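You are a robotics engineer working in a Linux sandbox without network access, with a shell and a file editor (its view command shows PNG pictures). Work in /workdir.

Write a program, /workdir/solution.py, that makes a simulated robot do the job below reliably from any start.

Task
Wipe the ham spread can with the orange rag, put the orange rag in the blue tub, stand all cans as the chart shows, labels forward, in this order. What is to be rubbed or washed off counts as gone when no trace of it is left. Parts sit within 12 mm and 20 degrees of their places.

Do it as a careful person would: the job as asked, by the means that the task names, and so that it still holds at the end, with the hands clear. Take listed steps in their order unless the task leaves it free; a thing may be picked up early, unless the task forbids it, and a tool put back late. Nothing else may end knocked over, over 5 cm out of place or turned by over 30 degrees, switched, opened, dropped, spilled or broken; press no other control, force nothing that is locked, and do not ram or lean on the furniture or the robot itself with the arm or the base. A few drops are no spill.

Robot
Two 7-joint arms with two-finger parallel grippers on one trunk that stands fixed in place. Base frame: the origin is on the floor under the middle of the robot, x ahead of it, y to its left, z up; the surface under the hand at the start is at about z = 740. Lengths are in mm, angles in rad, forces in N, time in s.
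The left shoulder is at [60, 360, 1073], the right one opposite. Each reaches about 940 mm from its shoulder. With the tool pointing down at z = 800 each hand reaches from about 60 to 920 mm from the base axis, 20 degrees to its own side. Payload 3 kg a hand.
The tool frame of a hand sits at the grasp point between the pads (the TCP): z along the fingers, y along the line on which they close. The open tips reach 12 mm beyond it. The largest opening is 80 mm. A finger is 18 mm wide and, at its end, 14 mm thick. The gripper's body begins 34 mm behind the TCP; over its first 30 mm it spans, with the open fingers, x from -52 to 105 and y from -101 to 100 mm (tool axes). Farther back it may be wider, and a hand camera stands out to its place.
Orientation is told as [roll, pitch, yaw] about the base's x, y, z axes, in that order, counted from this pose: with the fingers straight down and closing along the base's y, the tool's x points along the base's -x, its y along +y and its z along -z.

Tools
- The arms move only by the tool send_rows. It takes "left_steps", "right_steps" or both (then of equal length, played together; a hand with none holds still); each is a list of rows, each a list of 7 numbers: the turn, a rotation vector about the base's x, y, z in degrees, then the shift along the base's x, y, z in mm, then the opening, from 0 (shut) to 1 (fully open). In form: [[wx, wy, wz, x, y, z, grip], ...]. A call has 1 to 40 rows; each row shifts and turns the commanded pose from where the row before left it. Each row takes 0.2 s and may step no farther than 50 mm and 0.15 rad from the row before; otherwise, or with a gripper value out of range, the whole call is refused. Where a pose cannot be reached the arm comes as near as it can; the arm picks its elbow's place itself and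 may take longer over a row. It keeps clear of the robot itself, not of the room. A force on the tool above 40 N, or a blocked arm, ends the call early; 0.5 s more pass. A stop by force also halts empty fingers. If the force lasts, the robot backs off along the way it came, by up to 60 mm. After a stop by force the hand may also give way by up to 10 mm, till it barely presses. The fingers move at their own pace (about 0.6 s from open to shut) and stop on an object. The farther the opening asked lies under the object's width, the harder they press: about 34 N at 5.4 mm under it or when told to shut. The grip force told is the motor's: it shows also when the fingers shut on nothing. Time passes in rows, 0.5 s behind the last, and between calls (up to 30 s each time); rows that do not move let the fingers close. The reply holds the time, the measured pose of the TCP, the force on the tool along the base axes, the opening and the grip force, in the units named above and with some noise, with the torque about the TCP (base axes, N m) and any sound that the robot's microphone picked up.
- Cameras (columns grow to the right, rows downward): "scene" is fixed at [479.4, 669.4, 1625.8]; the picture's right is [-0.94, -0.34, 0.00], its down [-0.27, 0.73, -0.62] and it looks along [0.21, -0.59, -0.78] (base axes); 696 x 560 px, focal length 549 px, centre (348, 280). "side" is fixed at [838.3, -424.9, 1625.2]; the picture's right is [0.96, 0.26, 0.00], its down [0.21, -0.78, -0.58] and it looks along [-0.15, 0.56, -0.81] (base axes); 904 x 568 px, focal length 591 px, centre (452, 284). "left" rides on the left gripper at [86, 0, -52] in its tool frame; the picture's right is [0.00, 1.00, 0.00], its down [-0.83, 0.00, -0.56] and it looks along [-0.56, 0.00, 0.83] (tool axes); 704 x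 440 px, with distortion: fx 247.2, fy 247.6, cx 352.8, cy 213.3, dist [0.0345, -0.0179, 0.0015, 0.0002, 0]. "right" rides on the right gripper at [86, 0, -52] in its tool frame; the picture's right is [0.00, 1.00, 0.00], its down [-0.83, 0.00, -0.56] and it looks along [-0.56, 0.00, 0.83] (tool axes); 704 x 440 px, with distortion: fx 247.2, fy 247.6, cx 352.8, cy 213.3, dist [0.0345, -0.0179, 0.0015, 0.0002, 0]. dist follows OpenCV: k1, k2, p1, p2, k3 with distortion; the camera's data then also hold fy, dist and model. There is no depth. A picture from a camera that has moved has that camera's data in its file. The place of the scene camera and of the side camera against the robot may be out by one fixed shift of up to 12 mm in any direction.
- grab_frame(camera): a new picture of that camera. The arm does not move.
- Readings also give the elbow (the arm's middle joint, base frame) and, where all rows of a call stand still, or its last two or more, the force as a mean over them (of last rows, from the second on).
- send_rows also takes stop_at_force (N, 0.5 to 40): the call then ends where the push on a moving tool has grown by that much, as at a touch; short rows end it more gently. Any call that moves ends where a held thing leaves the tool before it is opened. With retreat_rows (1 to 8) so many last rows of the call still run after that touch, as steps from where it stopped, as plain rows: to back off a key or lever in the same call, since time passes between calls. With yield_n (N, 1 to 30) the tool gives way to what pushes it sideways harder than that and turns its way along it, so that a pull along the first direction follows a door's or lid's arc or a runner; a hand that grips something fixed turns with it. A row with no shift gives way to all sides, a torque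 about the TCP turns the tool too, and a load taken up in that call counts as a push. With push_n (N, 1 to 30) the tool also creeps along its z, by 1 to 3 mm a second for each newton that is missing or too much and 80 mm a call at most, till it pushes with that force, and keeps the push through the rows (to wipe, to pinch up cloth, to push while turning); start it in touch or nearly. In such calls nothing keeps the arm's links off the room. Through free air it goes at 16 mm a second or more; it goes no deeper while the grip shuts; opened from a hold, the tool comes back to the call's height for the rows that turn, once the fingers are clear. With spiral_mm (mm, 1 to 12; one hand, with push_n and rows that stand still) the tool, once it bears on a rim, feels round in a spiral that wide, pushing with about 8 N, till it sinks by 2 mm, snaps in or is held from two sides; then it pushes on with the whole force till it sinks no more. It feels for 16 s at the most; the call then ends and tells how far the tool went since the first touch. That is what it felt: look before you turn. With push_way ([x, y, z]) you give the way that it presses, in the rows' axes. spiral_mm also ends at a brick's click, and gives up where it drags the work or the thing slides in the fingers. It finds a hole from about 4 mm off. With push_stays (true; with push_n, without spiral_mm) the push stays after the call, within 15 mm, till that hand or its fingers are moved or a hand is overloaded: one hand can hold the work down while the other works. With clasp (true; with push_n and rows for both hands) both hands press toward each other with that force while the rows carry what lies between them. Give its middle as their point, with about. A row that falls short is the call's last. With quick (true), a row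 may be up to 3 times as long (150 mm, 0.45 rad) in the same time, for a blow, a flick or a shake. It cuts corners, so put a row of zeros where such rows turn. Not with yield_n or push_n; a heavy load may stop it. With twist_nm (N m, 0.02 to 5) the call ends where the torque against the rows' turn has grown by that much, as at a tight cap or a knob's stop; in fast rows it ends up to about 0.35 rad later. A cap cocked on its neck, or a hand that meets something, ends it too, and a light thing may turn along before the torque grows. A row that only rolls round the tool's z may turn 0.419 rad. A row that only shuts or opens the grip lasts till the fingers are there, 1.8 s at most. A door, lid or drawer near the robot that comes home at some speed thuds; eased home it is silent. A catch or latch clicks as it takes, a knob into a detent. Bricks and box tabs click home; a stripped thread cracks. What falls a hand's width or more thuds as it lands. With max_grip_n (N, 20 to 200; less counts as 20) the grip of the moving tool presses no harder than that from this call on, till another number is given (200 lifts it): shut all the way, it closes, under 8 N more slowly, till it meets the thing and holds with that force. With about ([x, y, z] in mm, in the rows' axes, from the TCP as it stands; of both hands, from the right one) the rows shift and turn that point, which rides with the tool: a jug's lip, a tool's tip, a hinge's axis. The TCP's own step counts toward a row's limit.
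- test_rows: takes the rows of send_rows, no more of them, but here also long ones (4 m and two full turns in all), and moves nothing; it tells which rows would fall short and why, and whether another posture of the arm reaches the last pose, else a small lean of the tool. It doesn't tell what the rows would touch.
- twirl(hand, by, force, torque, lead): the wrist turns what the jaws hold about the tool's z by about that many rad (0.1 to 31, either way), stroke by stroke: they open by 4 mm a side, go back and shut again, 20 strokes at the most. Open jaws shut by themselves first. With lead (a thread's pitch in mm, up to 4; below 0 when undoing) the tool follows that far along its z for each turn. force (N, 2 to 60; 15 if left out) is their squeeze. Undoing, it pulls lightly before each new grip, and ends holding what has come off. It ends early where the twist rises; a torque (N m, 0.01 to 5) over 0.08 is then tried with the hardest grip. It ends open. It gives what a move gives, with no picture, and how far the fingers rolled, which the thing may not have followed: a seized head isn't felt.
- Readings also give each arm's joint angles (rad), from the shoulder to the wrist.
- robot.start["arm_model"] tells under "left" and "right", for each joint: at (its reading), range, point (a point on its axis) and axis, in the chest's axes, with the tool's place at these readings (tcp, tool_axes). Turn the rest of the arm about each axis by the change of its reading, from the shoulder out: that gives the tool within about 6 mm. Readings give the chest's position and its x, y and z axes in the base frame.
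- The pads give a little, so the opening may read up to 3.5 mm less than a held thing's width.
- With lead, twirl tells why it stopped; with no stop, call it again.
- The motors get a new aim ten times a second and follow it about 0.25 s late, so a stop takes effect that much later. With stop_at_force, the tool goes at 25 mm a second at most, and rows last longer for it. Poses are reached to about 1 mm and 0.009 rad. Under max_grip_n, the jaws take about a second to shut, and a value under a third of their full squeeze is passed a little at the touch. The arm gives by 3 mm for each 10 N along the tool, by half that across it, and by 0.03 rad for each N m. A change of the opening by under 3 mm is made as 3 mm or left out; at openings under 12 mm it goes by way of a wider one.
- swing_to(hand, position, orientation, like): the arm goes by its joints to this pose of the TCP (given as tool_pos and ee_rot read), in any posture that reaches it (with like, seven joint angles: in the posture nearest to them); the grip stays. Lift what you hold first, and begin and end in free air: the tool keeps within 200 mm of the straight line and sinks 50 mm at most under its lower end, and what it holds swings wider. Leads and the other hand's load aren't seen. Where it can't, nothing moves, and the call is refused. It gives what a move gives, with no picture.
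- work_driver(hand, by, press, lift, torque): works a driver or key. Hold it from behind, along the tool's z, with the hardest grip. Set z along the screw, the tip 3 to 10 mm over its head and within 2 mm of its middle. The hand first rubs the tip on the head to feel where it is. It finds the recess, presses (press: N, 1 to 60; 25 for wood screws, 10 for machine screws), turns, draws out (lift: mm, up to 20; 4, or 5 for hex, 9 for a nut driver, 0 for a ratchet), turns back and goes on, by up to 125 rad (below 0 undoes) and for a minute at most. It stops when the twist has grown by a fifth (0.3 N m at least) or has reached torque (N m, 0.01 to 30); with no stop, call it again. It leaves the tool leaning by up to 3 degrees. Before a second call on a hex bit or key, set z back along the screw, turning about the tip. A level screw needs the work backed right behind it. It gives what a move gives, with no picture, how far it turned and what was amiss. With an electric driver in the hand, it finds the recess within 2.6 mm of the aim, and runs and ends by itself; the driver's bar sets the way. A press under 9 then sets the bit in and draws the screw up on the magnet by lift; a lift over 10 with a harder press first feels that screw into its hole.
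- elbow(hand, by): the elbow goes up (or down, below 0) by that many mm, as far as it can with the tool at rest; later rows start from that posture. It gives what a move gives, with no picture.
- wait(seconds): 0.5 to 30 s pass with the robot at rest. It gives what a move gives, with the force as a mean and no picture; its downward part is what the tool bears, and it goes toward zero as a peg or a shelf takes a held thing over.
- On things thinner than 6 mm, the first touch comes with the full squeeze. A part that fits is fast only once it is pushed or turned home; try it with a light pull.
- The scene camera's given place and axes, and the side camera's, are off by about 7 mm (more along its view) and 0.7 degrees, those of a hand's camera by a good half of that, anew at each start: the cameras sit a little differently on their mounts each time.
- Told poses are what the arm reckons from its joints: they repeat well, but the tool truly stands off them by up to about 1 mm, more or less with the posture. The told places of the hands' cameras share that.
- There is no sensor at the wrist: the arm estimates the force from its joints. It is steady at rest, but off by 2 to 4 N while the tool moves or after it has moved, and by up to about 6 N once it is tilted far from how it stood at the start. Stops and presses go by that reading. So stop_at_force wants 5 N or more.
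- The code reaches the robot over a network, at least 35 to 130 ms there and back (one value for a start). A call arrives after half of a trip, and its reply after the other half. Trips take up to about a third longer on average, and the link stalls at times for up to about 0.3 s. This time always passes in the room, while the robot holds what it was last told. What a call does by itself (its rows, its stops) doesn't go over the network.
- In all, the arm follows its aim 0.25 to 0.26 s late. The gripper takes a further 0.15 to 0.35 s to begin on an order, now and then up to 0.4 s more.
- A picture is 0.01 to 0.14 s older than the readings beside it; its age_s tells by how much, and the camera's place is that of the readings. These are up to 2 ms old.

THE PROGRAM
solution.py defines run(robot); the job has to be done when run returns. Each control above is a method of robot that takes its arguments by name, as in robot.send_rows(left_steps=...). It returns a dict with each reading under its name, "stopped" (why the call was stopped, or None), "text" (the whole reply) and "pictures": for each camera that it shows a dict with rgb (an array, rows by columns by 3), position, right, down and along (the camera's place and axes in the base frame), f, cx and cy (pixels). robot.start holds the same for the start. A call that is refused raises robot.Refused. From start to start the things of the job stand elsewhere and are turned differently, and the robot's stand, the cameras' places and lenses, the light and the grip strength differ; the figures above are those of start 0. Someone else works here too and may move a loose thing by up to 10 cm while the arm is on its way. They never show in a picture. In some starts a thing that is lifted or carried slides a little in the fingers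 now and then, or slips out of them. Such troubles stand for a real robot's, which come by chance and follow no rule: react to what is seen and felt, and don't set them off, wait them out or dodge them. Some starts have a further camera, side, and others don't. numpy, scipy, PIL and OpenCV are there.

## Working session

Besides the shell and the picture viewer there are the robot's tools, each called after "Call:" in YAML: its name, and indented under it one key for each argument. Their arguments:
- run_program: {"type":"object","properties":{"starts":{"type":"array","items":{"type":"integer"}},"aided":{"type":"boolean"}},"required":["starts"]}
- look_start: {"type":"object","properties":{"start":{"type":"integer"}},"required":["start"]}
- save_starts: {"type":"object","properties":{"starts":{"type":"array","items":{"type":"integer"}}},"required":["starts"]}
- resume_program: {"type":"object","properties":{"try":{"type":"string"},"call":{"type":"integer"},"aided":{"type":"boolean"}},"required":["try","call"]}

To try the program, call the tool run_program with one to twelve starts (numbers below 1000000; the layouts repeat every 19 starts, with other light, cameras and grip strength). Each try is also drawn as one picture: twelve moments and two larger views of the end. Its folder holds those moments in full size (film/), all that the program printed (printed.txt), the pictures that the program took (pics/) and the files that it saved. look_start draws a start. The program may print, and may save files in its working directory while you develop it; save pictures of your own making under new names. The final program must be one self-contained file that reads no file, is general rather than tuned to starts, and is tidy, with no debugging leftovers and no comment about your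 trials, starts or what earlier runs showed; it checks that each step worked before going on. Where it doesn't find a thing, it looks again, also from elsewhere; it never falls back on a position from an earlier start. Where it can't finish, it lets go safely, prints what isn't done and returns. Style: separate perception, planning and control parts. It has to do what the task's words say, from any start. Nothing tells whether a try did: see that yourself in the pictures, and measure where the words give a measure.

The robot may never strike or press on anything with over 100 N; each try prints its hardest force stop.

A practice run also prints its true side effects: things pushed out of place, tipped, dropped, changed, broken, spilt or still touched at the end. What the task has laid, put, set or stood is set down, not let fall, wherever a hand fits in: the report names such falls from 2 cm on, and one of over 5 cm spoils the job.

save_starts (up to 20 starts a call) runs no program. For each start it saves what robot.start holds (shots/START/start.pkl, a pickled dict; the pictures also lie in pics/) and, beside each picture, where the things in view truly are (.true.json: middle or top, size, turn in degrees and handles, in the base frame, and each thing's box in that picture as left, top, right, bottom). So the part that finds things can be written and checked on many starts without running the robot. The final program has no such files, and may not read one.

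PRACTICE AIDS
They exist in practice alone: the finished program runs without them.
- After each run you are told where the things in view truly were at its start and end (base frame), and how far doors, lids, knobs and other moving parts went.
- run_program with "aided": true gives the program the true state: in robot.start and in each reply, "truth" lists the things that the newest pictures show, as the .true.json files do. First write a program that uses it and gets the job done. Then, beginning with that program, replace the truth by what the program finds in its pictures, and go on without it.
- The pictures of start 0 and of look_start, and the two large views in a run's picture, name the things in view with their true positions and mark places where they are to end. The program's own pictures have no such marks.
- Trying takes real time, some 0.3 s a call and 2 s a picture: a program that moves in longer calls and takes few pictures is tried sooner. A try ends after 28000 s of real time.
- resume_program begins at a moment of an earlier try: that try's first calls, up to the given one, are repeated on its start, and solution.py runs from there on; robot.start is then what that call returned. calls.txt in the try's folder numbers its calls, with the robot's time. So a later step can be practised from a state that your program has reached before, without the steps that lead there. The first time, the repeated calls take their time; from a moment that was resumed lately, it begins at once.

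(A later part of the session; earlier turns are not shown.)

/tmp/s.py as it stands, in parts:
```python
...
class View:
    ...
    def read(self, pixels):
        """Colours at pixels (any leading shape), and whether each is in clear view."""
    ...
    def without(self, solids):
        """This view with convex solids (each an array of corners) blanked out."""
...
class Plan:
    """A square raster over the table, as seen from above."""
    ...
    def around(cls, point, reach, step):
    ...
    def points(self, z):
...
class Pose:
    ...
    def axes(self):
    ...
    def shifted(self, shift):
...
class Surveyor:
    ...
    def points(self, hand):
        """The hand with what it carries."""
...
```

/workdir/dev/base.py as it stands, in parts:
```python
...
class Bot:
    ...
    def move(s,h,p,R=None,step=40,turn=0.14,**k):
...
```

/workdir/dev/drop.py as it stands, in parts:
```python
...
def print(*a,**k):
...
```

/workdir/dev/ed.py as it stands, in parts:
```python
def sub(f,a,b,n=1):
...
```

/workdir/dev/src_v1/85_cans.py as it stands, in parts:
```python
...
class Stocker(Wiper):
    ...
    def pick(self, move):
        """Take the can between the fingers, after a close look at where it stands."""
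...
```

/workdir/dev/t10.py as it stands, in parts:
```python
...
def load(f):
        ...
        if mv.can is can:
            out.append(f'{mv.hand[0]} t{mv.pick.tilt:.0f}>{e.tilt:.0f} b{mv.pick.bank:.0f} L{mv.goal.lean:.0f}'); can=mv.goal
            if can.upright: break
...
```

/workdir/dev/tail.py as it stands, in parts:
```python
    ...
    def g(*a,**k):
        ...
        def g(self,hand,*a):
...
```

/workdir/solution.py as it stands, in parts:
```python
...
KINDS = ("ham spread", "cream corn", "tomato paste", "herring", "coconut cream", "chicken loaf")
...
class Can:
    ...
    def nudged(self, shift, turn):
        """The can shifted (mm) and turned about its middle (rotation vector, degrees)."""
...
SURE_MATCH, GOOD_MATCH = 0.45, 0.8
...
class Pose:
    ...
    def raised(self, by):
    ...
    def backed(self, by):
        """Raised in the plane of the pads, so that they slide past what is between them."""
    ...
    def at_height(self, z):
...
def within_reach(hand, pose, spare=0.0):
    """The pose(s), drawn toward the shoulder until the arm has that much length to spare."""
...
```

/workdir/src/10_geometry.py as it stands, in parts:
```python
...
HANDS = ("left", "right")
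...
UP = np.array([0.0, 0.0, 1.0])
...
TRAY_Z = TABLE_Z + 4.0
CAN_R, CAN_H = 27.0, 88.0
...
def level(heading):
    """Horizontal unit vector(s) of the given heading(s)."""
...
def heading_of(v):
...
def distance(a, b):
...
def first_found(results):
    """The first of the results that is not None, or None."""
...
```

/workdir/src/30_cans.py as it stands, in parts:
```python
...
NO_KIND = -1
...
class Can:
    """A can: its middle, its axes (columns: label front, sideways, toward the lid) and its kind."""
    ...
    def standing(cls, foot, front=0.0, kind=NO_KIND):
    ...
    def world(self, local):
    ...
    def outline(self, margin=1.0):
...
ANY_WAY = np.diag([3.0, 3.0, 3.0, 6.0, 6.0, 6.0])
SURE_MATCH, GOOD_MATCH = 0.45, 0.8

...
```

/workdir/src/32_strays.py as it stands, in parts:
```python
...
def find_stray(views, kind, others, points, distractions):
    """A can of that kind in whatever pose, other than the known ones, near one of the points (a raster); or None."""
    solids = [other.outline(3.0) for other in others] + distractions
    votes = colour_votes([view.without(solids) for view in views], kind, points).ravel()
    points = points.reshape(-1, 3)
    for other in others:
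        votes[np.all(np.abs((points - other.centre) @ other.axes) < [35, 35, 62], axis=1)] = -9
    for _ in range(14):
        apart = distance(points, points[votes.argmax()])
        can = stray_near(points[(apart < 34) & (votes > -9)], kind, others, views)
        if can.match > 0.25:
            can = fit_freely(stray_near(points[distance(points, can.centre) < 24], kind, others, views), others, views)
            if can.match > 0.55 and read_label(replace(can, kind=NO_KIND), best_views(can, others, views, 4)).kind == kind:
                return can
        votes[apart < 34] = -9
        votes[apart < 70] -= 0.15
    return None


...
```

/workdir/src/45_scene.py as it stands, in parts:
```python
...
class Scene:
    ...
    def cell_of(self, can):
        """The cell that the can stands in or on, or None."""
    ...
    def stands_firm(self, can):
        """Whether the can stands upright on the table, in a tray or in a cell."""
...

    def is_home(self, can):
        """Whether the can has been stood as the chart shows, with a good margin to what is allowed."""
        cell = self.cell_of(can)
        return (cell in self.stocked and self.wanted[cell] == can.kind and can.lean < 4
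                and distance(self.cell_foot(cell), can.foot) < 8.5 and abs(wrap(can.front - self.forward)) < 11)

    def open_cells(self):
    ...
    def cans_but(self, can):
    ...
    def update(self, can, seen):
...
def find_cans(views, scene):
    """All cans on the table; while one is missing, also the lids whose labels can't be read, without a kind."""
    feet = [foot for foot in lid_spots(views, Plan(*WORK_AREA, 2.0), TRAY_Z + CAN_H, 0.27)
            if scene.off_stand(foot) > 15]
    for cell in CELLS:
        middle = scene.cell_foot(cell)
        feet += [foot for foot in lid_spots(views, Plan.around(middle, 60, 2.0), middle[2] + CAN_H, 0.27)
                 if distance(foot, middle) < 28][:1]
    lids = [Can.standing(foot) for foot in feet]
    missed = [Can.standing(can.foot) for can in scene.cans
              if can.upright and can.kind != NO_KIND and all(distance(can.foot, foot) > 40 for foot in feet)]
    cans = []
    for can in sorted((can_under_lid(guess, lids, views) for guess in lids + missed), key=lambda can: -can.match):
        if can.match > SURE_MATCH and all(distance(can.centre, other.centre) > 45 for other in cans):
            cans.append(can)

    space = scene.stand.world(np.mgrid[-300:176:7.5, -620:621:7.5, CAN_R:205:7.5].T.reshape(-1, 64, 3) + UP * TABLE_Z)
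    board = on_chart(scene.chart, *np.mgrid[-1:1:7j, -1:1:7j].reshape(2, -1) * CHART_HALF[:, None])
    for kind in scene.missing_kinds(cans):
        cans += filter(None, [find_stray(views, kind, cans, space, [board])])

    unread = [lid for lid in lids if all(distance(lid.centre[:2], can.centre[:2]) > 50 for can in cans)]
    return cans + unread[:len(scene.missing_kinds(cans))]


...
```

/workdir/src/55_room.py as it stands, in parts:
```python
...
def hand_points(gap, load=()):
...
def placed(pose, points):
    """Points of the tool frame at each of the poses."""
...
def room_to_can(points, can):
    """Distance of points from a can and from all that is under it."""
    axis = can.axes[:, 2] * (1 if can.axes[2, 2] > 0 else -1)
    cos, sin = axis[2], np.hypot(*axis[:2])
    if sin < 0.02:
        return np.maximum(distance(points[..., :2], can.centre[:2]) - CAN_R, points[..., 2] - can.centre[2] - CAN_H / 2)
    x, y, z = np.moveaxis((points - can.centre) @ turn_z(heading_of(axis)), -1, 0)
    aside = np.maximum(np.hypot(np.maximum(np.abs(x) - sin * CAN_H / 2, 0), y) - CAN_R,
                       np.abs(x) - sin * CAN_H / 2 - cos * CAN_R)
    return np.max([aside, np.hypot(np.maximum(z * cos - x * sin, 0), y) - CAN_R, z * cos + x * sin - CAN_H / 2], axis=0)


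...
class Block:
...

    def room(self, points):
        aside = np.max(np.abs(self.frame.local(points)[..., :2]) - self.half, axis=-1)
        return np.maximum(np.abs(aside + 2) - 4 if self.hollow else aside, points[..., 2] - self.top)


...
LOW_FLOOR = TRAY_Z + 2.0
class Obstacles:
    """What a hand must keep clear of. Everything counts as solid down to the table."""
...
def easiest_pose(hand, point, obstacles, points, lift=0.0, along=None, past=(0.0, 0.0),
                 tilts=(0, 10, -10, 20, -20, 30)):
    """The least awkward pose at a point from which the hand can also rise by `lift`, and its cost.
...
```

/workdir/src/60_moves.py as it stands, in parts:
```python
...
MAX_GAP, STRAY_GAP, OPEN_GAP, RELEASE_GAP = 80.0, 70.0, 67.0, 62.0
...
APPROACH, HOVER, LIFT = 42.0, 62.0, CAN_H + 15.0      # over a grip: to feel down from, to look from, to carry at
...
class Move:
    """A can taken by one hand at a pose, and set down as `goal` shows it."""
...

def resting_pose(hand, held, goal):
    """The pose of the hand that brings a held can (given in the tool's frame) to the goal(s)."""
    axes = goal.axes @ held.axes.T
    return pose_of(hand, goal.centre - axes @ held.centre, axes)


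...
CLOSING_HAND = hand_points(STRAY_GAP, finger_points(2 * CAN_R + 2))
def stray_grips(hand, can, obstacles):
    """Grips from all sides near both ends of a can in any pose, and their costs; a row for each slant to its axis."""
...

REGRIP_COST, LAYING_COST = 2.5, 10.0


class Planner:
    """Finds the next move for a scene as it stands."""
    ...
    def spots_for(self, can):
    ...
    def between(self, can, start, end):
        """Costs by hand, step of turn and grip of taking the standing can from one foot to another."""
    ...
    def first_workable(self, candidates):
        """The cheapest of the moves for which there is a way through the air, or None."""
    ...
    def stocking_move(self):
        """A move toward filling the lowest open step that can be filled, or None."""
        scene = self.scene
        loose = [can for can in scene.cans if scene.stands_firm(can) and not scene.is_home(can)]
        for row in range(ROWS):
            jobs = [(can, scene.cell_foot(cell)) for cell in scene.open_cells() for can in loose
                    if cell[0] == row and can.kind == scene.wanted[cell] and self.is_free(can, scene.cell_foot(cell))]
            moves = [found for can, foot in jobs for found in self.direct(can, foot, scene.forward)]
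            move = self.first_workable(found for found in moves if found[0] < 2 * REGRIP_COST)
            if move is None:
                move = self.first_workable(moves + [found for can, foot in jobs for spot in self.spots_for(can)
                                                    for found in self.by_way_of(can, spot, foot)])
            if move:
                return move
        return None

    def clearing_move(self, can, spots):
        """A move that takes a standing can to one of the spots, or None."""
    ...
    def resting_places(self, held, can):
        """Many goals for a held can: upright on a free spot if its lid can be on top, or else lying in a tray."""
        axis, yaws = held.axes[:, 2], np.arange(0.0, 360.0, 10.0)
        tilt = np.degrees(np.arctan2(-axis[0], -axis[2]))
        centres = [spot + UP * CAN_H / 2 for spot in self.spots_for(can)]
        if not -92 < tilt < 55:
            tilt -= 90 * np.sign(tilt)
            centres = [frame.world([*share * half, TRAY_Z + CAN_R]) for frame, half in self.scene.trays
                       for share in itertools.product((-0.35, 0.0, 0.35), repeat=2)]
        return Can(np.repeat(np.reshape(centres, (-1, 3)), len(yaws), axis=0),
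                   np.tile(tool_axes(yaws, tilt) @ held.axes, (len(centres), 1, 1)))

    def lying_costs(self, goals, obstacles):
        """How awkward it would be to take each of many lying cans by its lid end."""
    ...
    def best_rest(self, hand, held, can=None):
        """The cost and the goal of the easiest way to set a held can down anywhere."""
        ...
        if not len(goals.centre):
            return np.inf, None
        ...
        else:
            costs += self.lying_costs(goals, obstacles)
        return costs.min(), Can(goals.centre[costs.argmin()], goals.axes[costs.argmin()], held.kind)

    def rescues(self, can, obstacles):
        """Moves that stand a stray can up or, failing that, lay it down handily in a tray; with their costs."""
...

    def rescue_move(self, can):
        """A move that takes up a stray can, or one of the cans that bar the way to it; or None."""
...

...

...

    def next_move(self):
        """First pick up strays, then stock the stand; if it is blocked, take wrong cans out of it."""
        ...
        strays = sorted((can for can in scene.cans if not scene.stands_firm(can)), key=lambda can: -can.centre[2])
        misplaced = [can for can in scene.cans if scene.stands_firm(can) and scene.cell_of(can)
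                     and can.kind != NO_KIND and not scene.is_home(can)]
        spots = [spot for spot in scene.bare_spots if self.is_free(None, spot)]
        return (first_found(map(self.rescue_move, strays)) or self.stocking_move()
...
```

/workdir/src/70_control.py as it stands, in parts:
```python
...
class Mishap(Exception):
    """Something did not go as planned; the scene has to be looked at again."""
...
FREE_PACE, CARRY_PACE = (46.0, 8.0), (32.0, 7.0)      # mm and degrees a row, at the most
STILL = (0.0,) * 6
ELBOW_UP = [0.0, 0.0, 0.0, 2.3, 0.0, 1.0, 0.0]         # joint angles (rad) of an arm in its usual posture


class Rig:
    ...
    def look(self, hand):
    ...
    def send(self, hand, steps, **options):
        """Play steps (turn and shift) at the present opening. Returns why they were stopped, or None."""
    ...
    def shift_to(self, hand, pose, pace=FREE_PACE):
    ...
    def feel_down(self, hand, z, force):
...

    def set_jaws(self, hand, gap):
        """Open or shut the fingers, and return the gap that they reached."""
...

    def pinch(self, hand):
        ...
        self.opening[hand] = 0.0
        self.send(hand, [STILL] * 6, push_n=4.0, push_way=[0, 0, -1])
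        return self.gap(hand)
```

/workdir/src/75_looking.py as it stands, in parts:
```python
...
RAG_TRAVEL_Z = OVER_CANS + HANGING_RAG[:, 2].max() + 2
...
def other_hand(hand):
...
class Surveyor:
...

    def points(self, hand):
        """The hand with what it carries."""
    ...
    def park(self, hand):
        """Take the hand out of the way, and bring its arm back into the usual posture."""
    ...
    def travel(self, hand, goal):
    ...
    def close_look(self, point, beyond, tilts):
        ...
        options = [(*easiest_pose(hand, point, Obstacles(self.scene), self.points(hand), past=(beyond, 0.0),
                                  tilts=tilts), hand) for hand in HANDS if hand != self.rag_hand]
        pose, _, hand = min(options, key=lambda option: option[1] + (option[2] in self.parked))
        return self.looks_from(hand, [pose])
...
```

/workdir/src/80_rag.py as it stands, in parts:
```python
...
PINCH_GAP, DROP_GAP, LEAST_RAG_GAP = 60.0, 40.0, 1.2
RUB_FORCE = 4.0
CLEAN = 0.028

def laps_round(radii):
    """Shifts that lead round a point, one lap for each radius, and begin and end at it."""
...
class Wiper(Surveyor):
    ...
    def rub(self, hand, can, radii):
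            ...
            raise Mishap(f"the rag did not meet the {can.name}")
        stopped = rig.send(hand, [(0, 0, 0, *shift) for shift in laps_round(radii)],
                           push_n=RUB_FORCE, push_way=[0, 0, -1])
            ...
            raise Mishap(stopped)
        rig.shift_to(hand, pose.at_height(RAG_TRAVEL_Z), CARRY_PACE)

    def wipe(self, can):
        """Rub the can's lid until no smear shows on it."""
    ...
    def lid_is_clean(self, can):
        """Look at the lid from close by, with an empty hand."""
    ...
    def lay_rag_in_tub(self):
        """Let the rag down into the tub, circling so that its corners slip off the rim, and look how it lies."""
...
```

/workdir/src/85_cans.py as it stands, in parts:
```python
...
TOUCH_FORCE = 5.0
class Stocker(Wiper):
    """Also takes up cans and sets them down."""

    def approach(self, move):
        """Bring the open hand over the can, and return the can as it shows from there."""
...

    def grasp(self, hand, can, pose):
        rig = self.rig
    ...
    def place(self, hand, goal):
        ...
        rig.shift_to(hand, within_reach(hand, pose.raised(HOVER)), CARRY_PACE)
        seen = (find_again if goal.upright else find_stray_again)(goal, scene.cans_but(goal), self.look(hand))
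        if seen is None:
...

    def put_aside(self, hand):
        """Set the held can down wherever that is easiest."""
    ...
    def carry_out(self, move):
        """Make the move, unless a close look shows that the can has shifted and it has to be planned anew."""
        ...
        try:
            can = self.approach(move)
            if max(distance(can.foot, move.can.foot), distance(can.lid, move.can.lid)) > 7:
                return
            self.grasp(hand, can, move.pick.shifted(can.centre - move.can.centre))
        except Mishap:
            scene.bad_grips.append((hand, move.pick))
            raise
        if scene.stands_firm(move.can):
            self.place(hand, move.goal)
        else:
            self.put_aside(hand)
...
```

```bash
cd /workdir && cat > /tmp/e4.py <<'EOF'
exec(open('/workdir/dev/ed.py').read())
sub('55_room.py','np.maximum(z * cos - x * sin, 0)','np.maximum(z * sin - x * cos, 0)')
sub('60_moves.py','''                       for share in itertools.product((-0.35, 0.0, 0.35), repeat=2)]
''','''                       for share in itertools.product((-0.35, 0.0, 0.35), repeat=2)]
            centres += [spot + UP * CAN_R for spot in self.scene.bare_spots if spot[2] < TRAY_Z - 1]
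''')
sub('60_moves.py','''            costs += self.lying_costs(goals, obstacles)
''','''            costs += self.lying_costs(goals, obstacles) + 2 * (goals.centre[:, 2] < TRAY_Z + CAN_R - 1)
''')
sub('30_cans.py','SURE_MATCH, GOOD_MATCH = 0.45, 0.8','SURE_MATCH, GOOD_MATCH = 0.45, 0.8')
EOF
python3 /tmp/e4.py; cat > /tmp/t.py <<'EOF'
exec(open('/workdir/dev/lib.py').read())
rng=np.random.default_rng(0)
for k in range(8):
    c=Can(np.zeros(3),Rotation.from_euler('ZY',[rng.uniform(0,360),[0,10,45,80,90,100,140,179][k]],degrees=True).as_matrix())
    q=rng.uniform(-1,1,(40000,3))*[27,27,44]; q=c.world(q[np.hypot(q[:,0],q[:,1])<27])
    p=rng.uniform(-75,75,(1500,3)); r=room_to_can(p,c)
    d=np.array([np.sqrt(((x[:2]-q[:,:2])**2).sum(1)+np.maximum(x[2]-q[:,2],0)**2).min() for x in p])
    e=np.maximum(r,0)-d; print(round(c.lean),e.max().round(1),e[d<12].min().round(1))
EOF
export OMP_NUM_THREADS=1; python3 /tmp/t.py; python3 dev/t10.py 01
```

```text
0 -0.0 -2.3
10 -0.0 -3.8
45 -0.0 -5.9
80 -0.0 -4.6
90 -0.0 -2.2
100 -0.0 -5.2
140 -0.0 -5.4
179 0.7 -3.1
011_120_5 [ 724. -136.  783.] st [ -78. -189.] axis [0.   0.91 0.42] tub 66 1s r t-35>30 b-7 L0
011_120_6 [772. 109. 817.] st [-12.  52.] axis [ 0.35  0.93 -0.04] tub 127 2s l t-13>-15 b2 L90|r t-0>-90 b0 L0
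011_132_2 [ 733. -352.  781.] st [ -58. -340.] axis [-0.36 -0.9   0.24] tub 179 4s clear|r t-61>15 b-1 L0
011_132_3 [ 771. -198.  799.] st [ -20. -186.] axis [0.07 0.54 0.84] tub 109 1s r t-3>30 b-1 L0
011_132_4 [571. 128. 767.] st [-222.  139.] axis [-0.63  0.77 -0.01] tub 150 2s r t-45>45 b3 L0
011_132_5 [657. 179. 767.] st [-136.  190.] axis [-0.95  0.3   0.01] tub 201 1s l t-0>-90 b7 L0
011_132_6 [ 625. -315.  771.] st [-166. -303.] axis [-0.12 -0.99  0.  ] tub 142 1s r t-0>-90 b2 L0
011_133_1 [690. 423. 846.] st [-28. 288.] axis [-0.85  0.23  0.47] tub 363 1s l t62>0 b-2 L0
011_133_2 [629. -20. 768.] st [-170. -136.] axis [-0.85 -0.53 -0.01] tub 47 6s clear|l t-14>-15 b0 L90|l t-0>-90 b0 L0
011_133_5 [872. -29. 767.] st [  67. -190.] axis [0.99 0.16 0.01] tub 277 0s STUCK
011_133_6 [823. 429. 772.] st [104. 269.] axis [0.61 0.79 0.01] tub 416 1s l t-0>-90 b16 L0
011_136_2 [ 571. -307.  768.] st [-203. -284.] axis [-0.43  0.9  -0.01] tub 104 1s l t16>-75 b2 L0
011_136_3 [663.  54. 784.] st [-137.   82.] axis [-0.91  0.14 -0.39] tub 107 2s r t23>-90 b1 L0
011_136_6 [809.  58. 917.] st [ 9. 96.] axis [-0.01  0.    1.  ] tub 156 1s l t16>15 b0 L0
011_140_2 [ 782. -343.  781.] st [ -29. -357.] axis [-0.18 -0.96  0.23] tub 143 4s clear|r t-47>30 b4 L0
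011_140_3 [718. 196. 791.] st [-78. 183.] axis [ 0.16 -0.69  0.71] tub 237 1s l t-0>45 b-2 L0
011_140_7 [693. 192. 788.] st [-103.  180.] axis [ 0.2  -0.79  0.58] tub 230 1s r t-9>-60 b-21 L0
011_147_1 [ 713. -164.  794.] st [-66. -31.] axis [ 0.18  0.98 -0.  ] tub 110 2s r t-30>-30 b15 L90|l t0>-90 b0 L0
011_147_3 [864.  32. 766.] st [ 46. 190.] axis [ 0.98 -0.19  0.  ] tub 272 0s STUCK
011_147_4 [616. 153. 767.] st [-220.  262.] axis [0.97 0.25 0.  ] tub 290 2s l t-0>-90 b-3 L0
011_147_5 [ 698. -160.  812.] st [-82. -30.] axis [-0.22  0.05 -0.97] tub 95 10s clear|STUCK
011_147_7 [ 633. -154.  767.] st [-146.  -37.] axis [ 0.07  1.   -0.01] tub 32 8s clear|clear|l t1>-90 b15 L0
011_147_7 [790. -38. 814.] st [-13. 106.] axis [ 0.44  0.89 -0.09] tub 194 3s clear|l t5>-90 b16 L0
011_153_2 [707. -16. 800.] st [-107. -137.] axis [-0.74  0.65  0.17] tub 55 6s clear|r t-35>45 b9 L0
011_153_3 [719. 175. 793.] st [-62.  49.] axis [-0.12  0.99  0.08] tub 85 0s l t-4>-90 b8 L0
011_153_3 [681. -28. 767.] st [-134. -144.] axis [0.08 1.   0.01] tub 32 1s STUCK
011_153_4 [788. 159. 830.] st [ 3. 22.] axis [ 0.88 -0.26  0.39] tub 108 1s l t-8>-75 b-1 L0
012_160_1 [722. 151. 810.] st [-67. 112.] axis [0.16 0.07 0.98] tub 117 1s l t0>0 b-10 L0
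012_160_2 [625. 219. 768.] st [-160.  184.] axis [ 0.87  0.49 -0.01] tub 195 3s l t15>15 b2 L90|r t30>-60 b-0 L0
012_161_1 [605.  16. 766.] st [-179.   21.] axis [-0.98  0.22 -0.01] tub 33 1s STUCK
012_162_1 [773. 241. 798.] st [  1. 201.] axis [ 0.76 -0.41  0.51] tub 231 1s l t-14>45 b8 L0
012_162_4 [888. 251. 766.] st [117. 205.] axis [ 0.71 -0.7  -0.  ] tub 243 1s STUCK
012_162_5 [712. 314. 770.] st [-57. 276.] axis [ 0.49 -0.87  0.02] tub 304 6s clear|l t1>-0 b-7 L90|l t15>-75 b-0 L0
012_163_1 [ 727. -487.  771.] st [  22. -294.] axis [-0.29 -0.96  0.01] tub 135 4s clear|r t15>-75 b2 L0
012_163_5 [659. -30. 769.] st [-149.  136.] axis [ 0.55  0.83 -0.01] tub 156 5s clear|l t1>-90 b11 L0
```

```bash
cd /workdir && cat > /tmp/e5.py <<'EOF'
exec(open('/workdir/dev/ed.py').read())
sub('60_moves.py','''def resting_pose(''','''class Roll(Move):
    """A lying can rolled to the goal under the shut fingers, which touch it at `pick`."""


def resting_pose(''')
sub('60_moves.py','REGRIP_COST, LAYING_COST = 2.5, 10.0\n','REGRIP_COST, LAYING_COST = 2.5, 10.0\nROLL_STEP = 18.0                      # as far as a can rolls under the ends of the fingers\n')
between('60_moves.py','    def rescue_move(','    def next_move(','''    def unbarring_move(self, can, fixtures):
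        """A move that takes away one of the standing cans that bar the way to a stray one, or None."""
        def bars(other, pose):
            return room_to_can(placed(pose, CLOSING_HAND), other).min() < 4

        ways = [(cost, way, [other for other in self.scene.standing_cans() if bars(other, way.pick)])
                for cost, way in self.rescues(can, fixtures)]
        for _, way, barring in sorted(ways, key=lambda found: found[0] + LAYING_COST * len(found[2]))[:4]:
            poses = way.pick, resting_pose(way.hand, way.held, way.goal)
            spots = [spot for spot in self.spots_for(None) if not any(bars(Can.standing(spot), pose) for pose in poses)]
            moves = [self.clearing_move(other, spots) for other in barring]
            if 0 < len(moves) <= len(spots) and all(moves):
                return moves[0]
        return None

    def rolling_move(self, can, fixtures):
        """A roll of a lying can away from a wall that leaves no room for a finger, or None."""
        obstacles, rolls = Obstacles(self.scene, can, floor=0.0), []
        for heading in heading_of(can.axes[:, 2]) + np.array([-90, 90]):
            step = ROLL_STEP * level(heading)
            goal = replace(can, centre=can.centre + 2 * step)
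            if (abs(can.lean - 90) < 5 and obstacles.room(goal.outline(0.0)) > 0
                    and any(np.isfinite(stray_grips(hand, goal, fixtures)[1]).any() for hand in self.hands)):
                for hand, along in itertools.product(self.hands, (0, -12, 12)):
                    top = can.centre + along * can.axes[:, 2] + UP * (CAN_R + 12)
                    pose, cost = easiest_pose(hand, top - step / 2, obstacles, hand_points(0.0), HOVER, heading,
                                              tilts=(0, 15, -15, 30, 40))
                    if np.isfinite(cost) and obstacles.room(placed(pose.shifted(2 * step), hand_points(0.0))) > 2:
                        rolls.append((cost + abs(along) / 12, Roll(hand, can, pose, replace(can, centre=can.centre + step))))
        return min(rolls, key=lambda found: found[0])[1] if rolls else None

    def rescue_move(self, can):
        """A move that takes up a stray can or makes room for that; or None."""
        obstacles = Obstacles(self.scene, can, LOW_FLOOR)
        fixtures = obstacles.without(self.scene.standing_cans())
        return (self.first_workable(self.rescues(can, obstacles)) or self.unbarring_move(can, fixtures)
                or self.rolling_move(can, fixtures))

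''')
sub('60_moves.py','''        misplaced = [can for can in scene.cans if scene.stands_firm(can) and scene.cell_of(can)
                     and can.kind != NO_KIND and not scene.is_home(can)]
''','''        misplaced = [can for can in scene.standing_cans() if scene.cell_of(can) and not scene.is_home(can)]
''')
sub('60_moves.py','loose = [can for can in scene.cans if scene.stands_firm(can) and not scene.is_home(can)]','loose = [can for can in scene.standing_cans() if not scene.is_home(can)]')
sub('45_scene.py','''    def is_home(''','''    def standing_cans(self):
        return [can for can in self.cans if can.kind != NO_KIND and self.stands_firm(can)]

    def is_home(''')
sub('55_room.py','''    def room(self, points):
        """The least''','''    def without(self, cans):
        other = copy.copy(self)
        other.cans = [can for can in self.cans if can not in cans]
        return other

    def room(self, points):
        """The least''')
EOF
python3 /tmp/e5.py; sed -i "s/out.append(f'{mv.hand\[0\]} t/out.append(f'{type(mv).__name__[0]}{mv.hand[0]} t/" dev/t10.py; OMP_NUM_THREADS=1 python3 dev/t10.py 133_5 147_3 147_5 153_3 161_1 162_4
```

```text
011_133_5 [629. -20. 767.] st [-170. -136.] axis [-0.85 -0.52 -0.01] tub 47 6s clear|Mr t-15>-15 b0 L90|Mr t-45>45 b0 L0
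011_133_5 [690. 423. 846.] st [-29. 288.] axis [-0.84  0.24  0.49] tub 363 1s Ml t61>0 b-3 L0
011_133_5 [872. -29. 767.] st [  67. -190.] axis [0.99 0.16 0.01] tub 277 0s STUCK
011_147_3 [ 713. -164.  793.] st [-66. -31.] axis [0.18 0.98 0.  ] tub 110 5s clear|Mr t0>-0 b-15 L90|Ml t0>-90 b-0 L0
011_147_3 [864.  32. 766.] st [ 46. 190.] axis [ 0.98 -0.19  0.  ] tub 272 0s STUCK
011_147_5 [616. 153. 767.] st [-220.  262.] axis [0.97 0.25 0.  ] tub 290 2s Ml t-0>-90 b-4 L0
011_147_5 [ 698. -160.  812.] st [-82. -30.] axis [-0.22  0.05 -0.97] tub 95 10s clear|STUCK
011_153_3 [719. 175. 793.] st [-62.  49.] axis [-0.12  0.99  0.08] tub 85 0s Ml t-4>-90 b8 L0
011_153_3 [681. -28. 767.] st [-134. -144.] axis [0.08 1.   0.01] tub 32 1s STUCK
012_161_1 [605.  16. 766.] st [-179.   21.] axis [-0.98  0.22 -0.01] tub 33 2s Rl t0>0 b0 L90|Ml t-45>45 b-1 L0
012_162_4 [888. 251. 766.] st [117. 205.] axis [ 0.71 -0.7  -0.  ] tub 243 6s Rl t15>15 b0 L90|Rl t30>30 b0 L90|Rl t40>40 b0 L90|Rl t30>30 b0 L90|Rl t40>40 b0 L90|Rl t30>30 b0 L90
```

```bash
cd /workdir && cat > /tmp/t.py <<'EOF'
exec(open('/workdir/dev/t10.py').read().split("if __name__=='__main__':\n for")[0])
ims=[]
for f,pt in (('011_133_5',(872,-29,767)),('011_147_3',(864,32,766)),('011_153_3',(681,-28,767)),('011_147_5',(698,-160,812)),('012_162_4',(888,251,766)),('012_161_1',(605,16,766))):
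    sc=load(f'/workdir/dev/cases/{f}.pkl'); can=min(sc.cans,key=lambda c:distance(c.centre,np.array(pt))); sc.cans=[o for o in sc.cans if o is can or sc.stands_firm(o)]
    pl=Plan.around(can.centre,280,1.4); im=np.zeros(pl.xy.shape[:2])
    for z in range(745,900,10): im+=Obstacles(sc,floor=0).room(pl.points(z)[:,:,None])<0
    ims.append(cv2.applyColorMap((im*16).clip(0,255).astype(np.uint8)[::-1,::-1],cv2.COLORMAP_TURBO))
    P=Planner(sc); ob=Obstacles(sc,can,LOW_FLOOR); mov=ob.cans; ob.cans=[]
    print(f,'spots',len(P.spots_for(None)),sc.bare_spots[0])
    for h in HANDS:
        poses,costs=stray_grips(h,can,ob)
        for row,t in enumerate(costs):
            if np.isfinite(t.min()):
                mv=Move(h,can,poses[row,t.argmin()],can); c,g=P.best_rest(h,mv.held,can)
                print(' ',h,row*15-180,f'{t.min():.1f} yaw {mv.pick.yaw:.0f} t {mv.pick.tilt:.0f} rest {c:.1f}',g and g.centre,[o.centre.round().tolist() for o in mov if room_to_can(placed(mv.pick,CLOSING_HAND),o).min()<4])
cv2.imwrite('/workdir/dev/v.png',np.vstack([np.hstack(ims[:3]),np.hstack(ims[3:])]))
EOF
OMP_NUM_THREADS=1 python3 /tmp/t.py
```

```text
011_133_5 spots 17 [578. 182. 740.]
011_147_3 spots 15 [618. -39. 740.]
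011_153_3 spots 15 [597. 179. 740.]
011_147_5 spots 15 [618. -39. 740.]
  left -150 1.3 yaw -19 t 17 rest inf [880.98 146.14 771.  ] [[731.0, -88.0, 806.0]]
  left -135 2.4 yaw -19 t 32 rest 25.3 [795.86 185.73 771.  ] [[731.0, -88.0, 806.0]]
  left -120 4.0 yaw -56 t 51 rest 22.9 [799.11 215.74 771.  ] [[731.0, -88.0, 806.0]]
  left 105 5.4 yaw -191 t -62 rest 21.1 [799.11 215.74 771.  ] [[731.0, -88.0, 806.0]]
  left 120 4.1 yaw -191 t -47 rest 22.7 [799.11 215.74 771.  ] [[731.0, -88.0, 806.0]]
  left 135 2.9 yaw -191 t -32 rest inf [880.98 146.14 771.  ] [[731.0, -88.0, 806.0]]
  left 150 1.8 yaw -191 t -17 rest inf [880.98 146.14 771.  ] [[731.0, -88.0, 806.0]]
  right -180 0.9 yaw 79 t 0 rest inf [880.98 146.14 771.  ] []
  right -165 0.2 yaw -11 t 2 rest inf [880.98 146.14 771.  ] [[731.0, -88.0, 806.0]]
  right -150 1.3 yaw -11 t 17 rest inf [880.98 146.14 771.  ] [[731.0, -88.0, 806.0]]
  right -135 3.0 yaw 25 t 35 rest 17.3 [ 647.05 -456.73  771.  ] [[761.0, -262.0, 828.0]]
  right -120 4.6 yaw 56 t 55 rest 15.0 [ 653.58 -427.35  771.  ] [[761.0, -262.0, 828.0]]
  right 105 5.4 yaw 169 t -62 rest 16.3 [ 653.58 -427.35  771.  ] [[731.0, -88.0, 806.0]]
  right 120 4.1 yaw 169 t -47 rest 22.4 [ 653.58 -427.35  771.  ] [[731.0, -88.0, 806.0]]
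  right 135 2.8 yaw 169 t -32 rest inf [880.98 146.14 771.  ] [[731.0, -88.0, 806.0]]
  right 150 1.6 yaw 169 t -17 rest inf [880.98 146.14 771.  ] [[731.0, -88.0, 806.0]]
  right 165 0.5 yaw 161 t -2 rest inf [880.98 146.14 771.  ] [[731.0, -88.0, 806.0]]
012_162_4 spots 14 [596. 105. 740.]
  left 105 5.5 yaw -45 t 15 rest 21.5 [702.18 343.47 771.  ] []
  left 120 4.2 yaw -45 t 30 rest 23.5 [691.84 371.79 771.  ] [[758.0, 318.0, 788.0]]
012_161_1 spots 13 [603.  68. 740.]
```

View /workdir/dev/v.png

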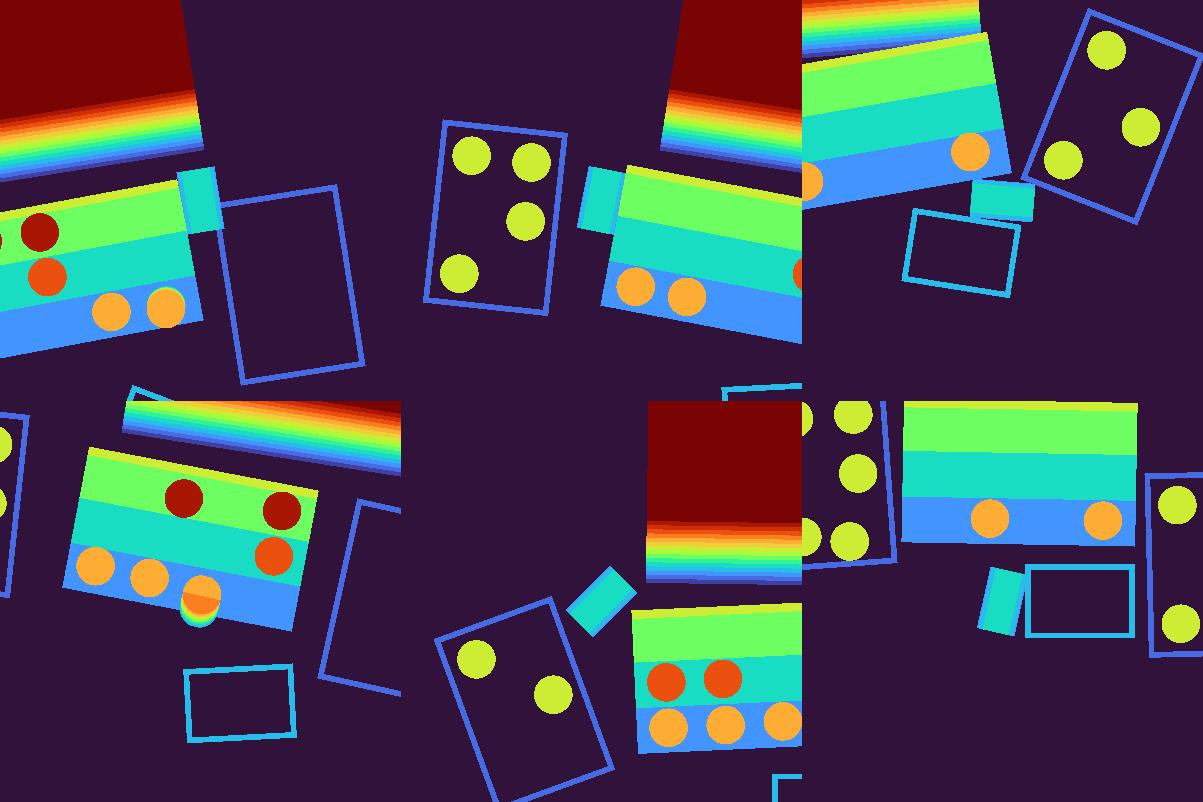

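```bash
cd /workdir && cat > /tmp/e6.py <<'EOF'
exec(open('/workdir/dev/ed.py').read())
sub('60_moves.py','''            spots = [spot for spot in self.spots_for(None) if not any(bars(Can.standing(spot), pose) for pose in poses)]
''','''            spots = [spot for spot in self.spots_for(None) if distance(spot, way.goal.centre) > 150
                     and not any(bars(Can.standing(spot), pose) for pose in poses)]
''')
between('60_moves.py','    def rolling_move(','    def rescue_move(','''    def rolling_move(self, can, fixtures):
        """A roll of a lying can away from a wall that leaves no room for a finger, or None."""
        def has_room(lying):
            return any(np.isfinite(stray_grips(hand, lying, fixtures)[1]).any() for hand in self.hands)

        if abs(can.lean - 90) > 5 or has_room(can):
            return None
        obstacles, fist, rolls = Obstacles(self.scene, can, floor=0.0), hand_points(0.0), []
        for heading in heading_of(can.axes[:, 2]) + np.array([-90, 90]):
            step = ROLL_STEP * level(heading)
            goals = [replace(can, centre=can.centre + count * step) for count in (1, 2)]
            if any(map(has_room, itertools.takewhile(lambda goal: obstacles.room(goal.outline(0.0)) > 0, goals))):
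                for hand, along in itertools.product(self.hands, (0, -12, 12)):
                    touch = can.centre + along * can.axes[:, 2] + UP * (CAN_R + 12) - step / 2
                    pose, cost = easiest_pose(hand, touch, obstacles, fist, HOVER, heading, tilts=(0, 15, -15, 30, 40))
                    if np.isfinite(cost) and obstacles.room(placed(pose.shifted(2 * step), fist)) > 2:
                        rolls.append((cost + abs(along) / 12, Roll(hand, can, pose, goals[0])))
        return min(rolls, key=lambda found: found[0])[1] if rolls else None

''')
between('85_cans.py','    def approach(','    def grasp(','''    def look_from_over(self, hand, pose, can):
        """Rise or travel to over a pose at the can, and return the can as it shows from there."""
        self.travel(hand, within_reach(hand, pose.backed(APPROACH).raised(HOVER - APPROACH)))
        return self.look_at(hand, can)

    def look_at(self, hand, can):
        """The can under the hand as a new picture shows it."""
        scene = self.scene
        seen = (find_again if scene.stands_firm(can) else find_stray_again)(can, scene.cans_but(can), self.look(hand))
        if seen is None:
            raise Mishap(f"the {can.name} is not where it should be")
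        scene.update(can, seen)
        return seen

    def approach(self, move):
        """Bring the open hand over the can."""
        rig, scene, hand = self.rig, self.scene, move.hand
        self.park(other_hand(hand))
        gap = OPEN_GAP - 3 * bool(scene.cell_of(move.can)) if scene.stands_firm(move.can) else STRAY_GAP
        if abs(rig.gap(hand) - gap) > 2:
            rig.set_jaws(hand, gap)
        self.travel(hand, within_reach(hand, move.pick.backed(APPROACH).raised(HOVER - APPROACH)))

    def roll(self, hand, can, pose, shift):
        """Roll a lying can by a shift under the ends of the shut fingers, which go twice as far."""
        rig = self.rig
        rig.set_jaws(hand, 0.0)
        rig.shift_to(hand, pose.raised(12.0))
        if not rig.feel_down(hand, pose.position[2] - 6, TOUCH_FORCE):
            raise Mishap(f"the fingers did not meet the {can.name}")
        rig.stroke(hand, [shift / 6] * 12 + [np.zeros(3)] * 2)
        rig.shift_to(hand, rig.pose(hand).raised(HOVER), CARRY_PACE)
        rig.set_jaws(hand, STRAY_GAP)
        rolled = can.nudged(shift, np.degrees(np.cross(UP, shift) / CAN_R))
        self.scene.update(can, rolled)
        self.look_at(hand, rolled)

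''')
between('85_cans.py','    def look_from_over(','    def look_at(','')
between('85_cans.py','        seen = (find_again if goal.upright','    def put_aside(','''        self.look_at(hand, goal)

''')
sub('85_cans.py','''            can = self.approach(move)
            if max(distance(can.foot, move.can.foot), distance(can.lid, move.can.lid)) > 7:
                return
            self.grasp(hand, can, move.pick.shifted(can.centre - move.can.centre))
''','''            self.approach(move)
            can = self.look_at(hand, move.can)
            if max(distance(can.foot, move.can.foot), distance(can.lid, move.can.lid)) > 7:
                return
            pose = move.pick.shifted(can.centre - move.can.centre)
            if isinstance(move, Roll):
                self.roll(hand, can, pose, move.goal.centre - move.can.centre)
                return
            self.grasp(hand, can, pose)
''')
sub('70_control.py','''    def set_jaws(''','''    def stroke(self, hand, shifts):
        """Go through shifts while pressing down lightly."""
        stopped = self.send(hand, [(0, 0, 0, *shift) for shift in shifts], push_n=LIGHT_PUSH, push_way=[0, 0, -1])
        if stopped:
            raise Mishap(stopped)

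    def set_jaws(''')
sub('70_control.py','push_n=4.0','push_n=LIGHT_PUSH')
sub('70_control.py','STILL = (0.0,) * 6\n','STILL = (0.0,) * 6\nLIGHT_PUSH = 4.0                                       # N\n')
sub('80_rag.py','RUB_FORCE = 4.0\n','')
between('80_rag.py','        stopped = rig.send(hand, [(0, 0, 0, *shift) for shift in laps_round(radii)]','        rig.shift_to(hand, pose.at_height(RAG_TRAVEL_Z), CARRY_PACE)\n\n    def wipe','        rig.stroke(hand, laps_round(radii))\n')
sub('45_scene.py','if can.match > SURE_MATCH and all','if can.match > SURE_MATCH + 0.1 and all')
sub('32_strays.py','if can.match > 0.55 and','if can.match > SURE_MATCH + 0.1 and')
EOF
python3 /tmp/e6.py
cat > src/90_job.py <<'EOF'


# ======================================================================================
# The job
# ======================================================================================

DIRTY_KIND = KINDS.index("ham spread")
MOST_MOVES, MOST_IDLE_ROUNDS = 50, 7


class Job:
    """Goes through the steps in their order; after a mishap it looks afresh and takes up what is open."""

    def __init__(self, robot):
        self.worker = Stocker(robot)
        self.wiped = False
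        self.rag_tries = self.moves = 0

    def rag_is_put_away(self):
        """The rag lies in the tub; after several tries, a corner may rest on the rim."""
        return self.worker.scene.overhang < (12 if self.rag_tries < 3 else 90)

    def undone(self):
        scene = self.worker.scene
        if scene is None or scene.wanted is None:
            return ["all of the job"]
        return (["wiping the ham spread can"] * (not self.wiped)
                + ["putting the rag in the tub"] * (not self.rag_is_put_away())
                + [f"standing the {KINDS[scene.wanted[cell]]} can on step {cell[0] + 1}, place {cell[1] + 1}"
                   for cell in scene.open_cells()])

    def make(self, move):
        if move is None:
            raise Mishap("no can that is still wanted can be seen and reached")
        self.moves += 1
        if self.moves > MOST_MOVES:
            raise Mishap("the cans have been moved too often")
        self.worker.carry_out(move)

    def dirty_can(self):
        """The can to be wiped, stood up first if it has fallen over."""
        scene = self.worker.scene
        while True:
            can = first_found(can for can in scene.cans if can.kind == DIRTY_KIND)
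            if can is None:
                raise Mishap("the ham spread can is not to be seen")
            if scene.stands_firm(can):
                return can
            self.make(Planner(scene, self.worker.empty_hands()).rescue_move(can))

    def wipe_and_put_rag_away(self):
        worker = self.worker
        while not (self.wiped and self.rag_is_put_away()):
            if not self.wiped:
                worker.wipe(self.dirty_can())
                self.wiped = True
            worker.lay_rag_in_tub()
            self.rag_tries += 1
            if self.rag_tries > 6:
                raise Mishap("the rag does not stay in the tub")
            if self.rag_is_put_away():
                self.wiped = worker.lid_is_clean(self.dirty_can())

    def stand_cans(self):
        while self.worker.scene.open_cells():
            self.make(Planner(self.worker.scene).next_move())

    def work(self):
        self.wipe_and_put_rag_away()
        self.stand_cans()

    def attempt(self, action, *arguments):
        """Carry out an action. Returns whether it went through without a mishap."""
        try:
            action(*arguments)
        except (Mishap, self.worker.rig.robot.Refused) as trouble:
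            print("Mishap:", trouble)
            return False
        return True

    def recover(self):
        """Leave no can in a hand: on a free spot if that can be done, or else right where it is."""
        if not any(self.attempt(self.worker.free_hands) for _ in range(3)):
            for hand in list(self.worker.held):
                self.attempt(self.worker.let_go, hand)

    def run(self):
        worker = self.worker
        rounds = Counter()            # how often the work has got stuck with the same parts undone
        while max(rounds.values(), default=0) < MOST_IDLE_ROUNDS:
            if self.attempt(worker.survey):
                if not self.undone():
                    break
                self.attempt(self.work)
            self.recover()
            rounds[len(self.undone())] += 1
        for action, hand in itertools.product((worker.let_go, worker.park), HANDS):
            self.attempt(action, hand)
        for part in self.undone():
            print("Not done:", part)


def run(robot):
    Job(robot).run()
EOF
python3 - <<'EOF'
exec(open('/workdir/dev/ed.py').read())
sub('75_looking.py','''    def points(self, hand):''','''    def empty_hands(self):
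        return [hand for hand in HANDS if hand != self.rag_hand]

    def points(self, hand):''')
sub('75_looking.py','for hand in HANDS if hand != self.rag_hand]\n        pose, _, hand','for hand in self.empty_hands()]\n        pose, _, hand')
EOF
cat src/*.py dev/tail.py dev/drop.py > solution.py && python3 -c "import solution"; OMP_NUM_THREADS=1 python3 dev/t10.py 147_5 161_1 162_4
```

```text
011_147_5 [864.  32. 766.] st [ 46. 190.] axis [ 0.98 -0.18  0.  ] tub 272 1s STUCK
011_147_5 [616. 153. 767.] st [-220.  262.] axis [0.97 0.25 0.  ] tub 290 2s Ml t-0>-90 b-4 L0
011_147_5 [ 698. -160.  812.] st [-82. -30.] axis [-0.22  0.05 -0.97] tub 95 8s clear|Mr t54>-30 b11 L90|Mr t15>-75 b0 L0
012_161_1 [605.  16. 766.] st [-179.   21.] axis [-0.98  0.22 -0.01] tub 33 2s Rl t0>0 b0 L90|Ml t-45>45 b-1 L0
012_162_4 [888. 251. 766.] st [117. 205.] axis [ 0.71 -0.7  -0.  ] tub 243 1s STUCK
```

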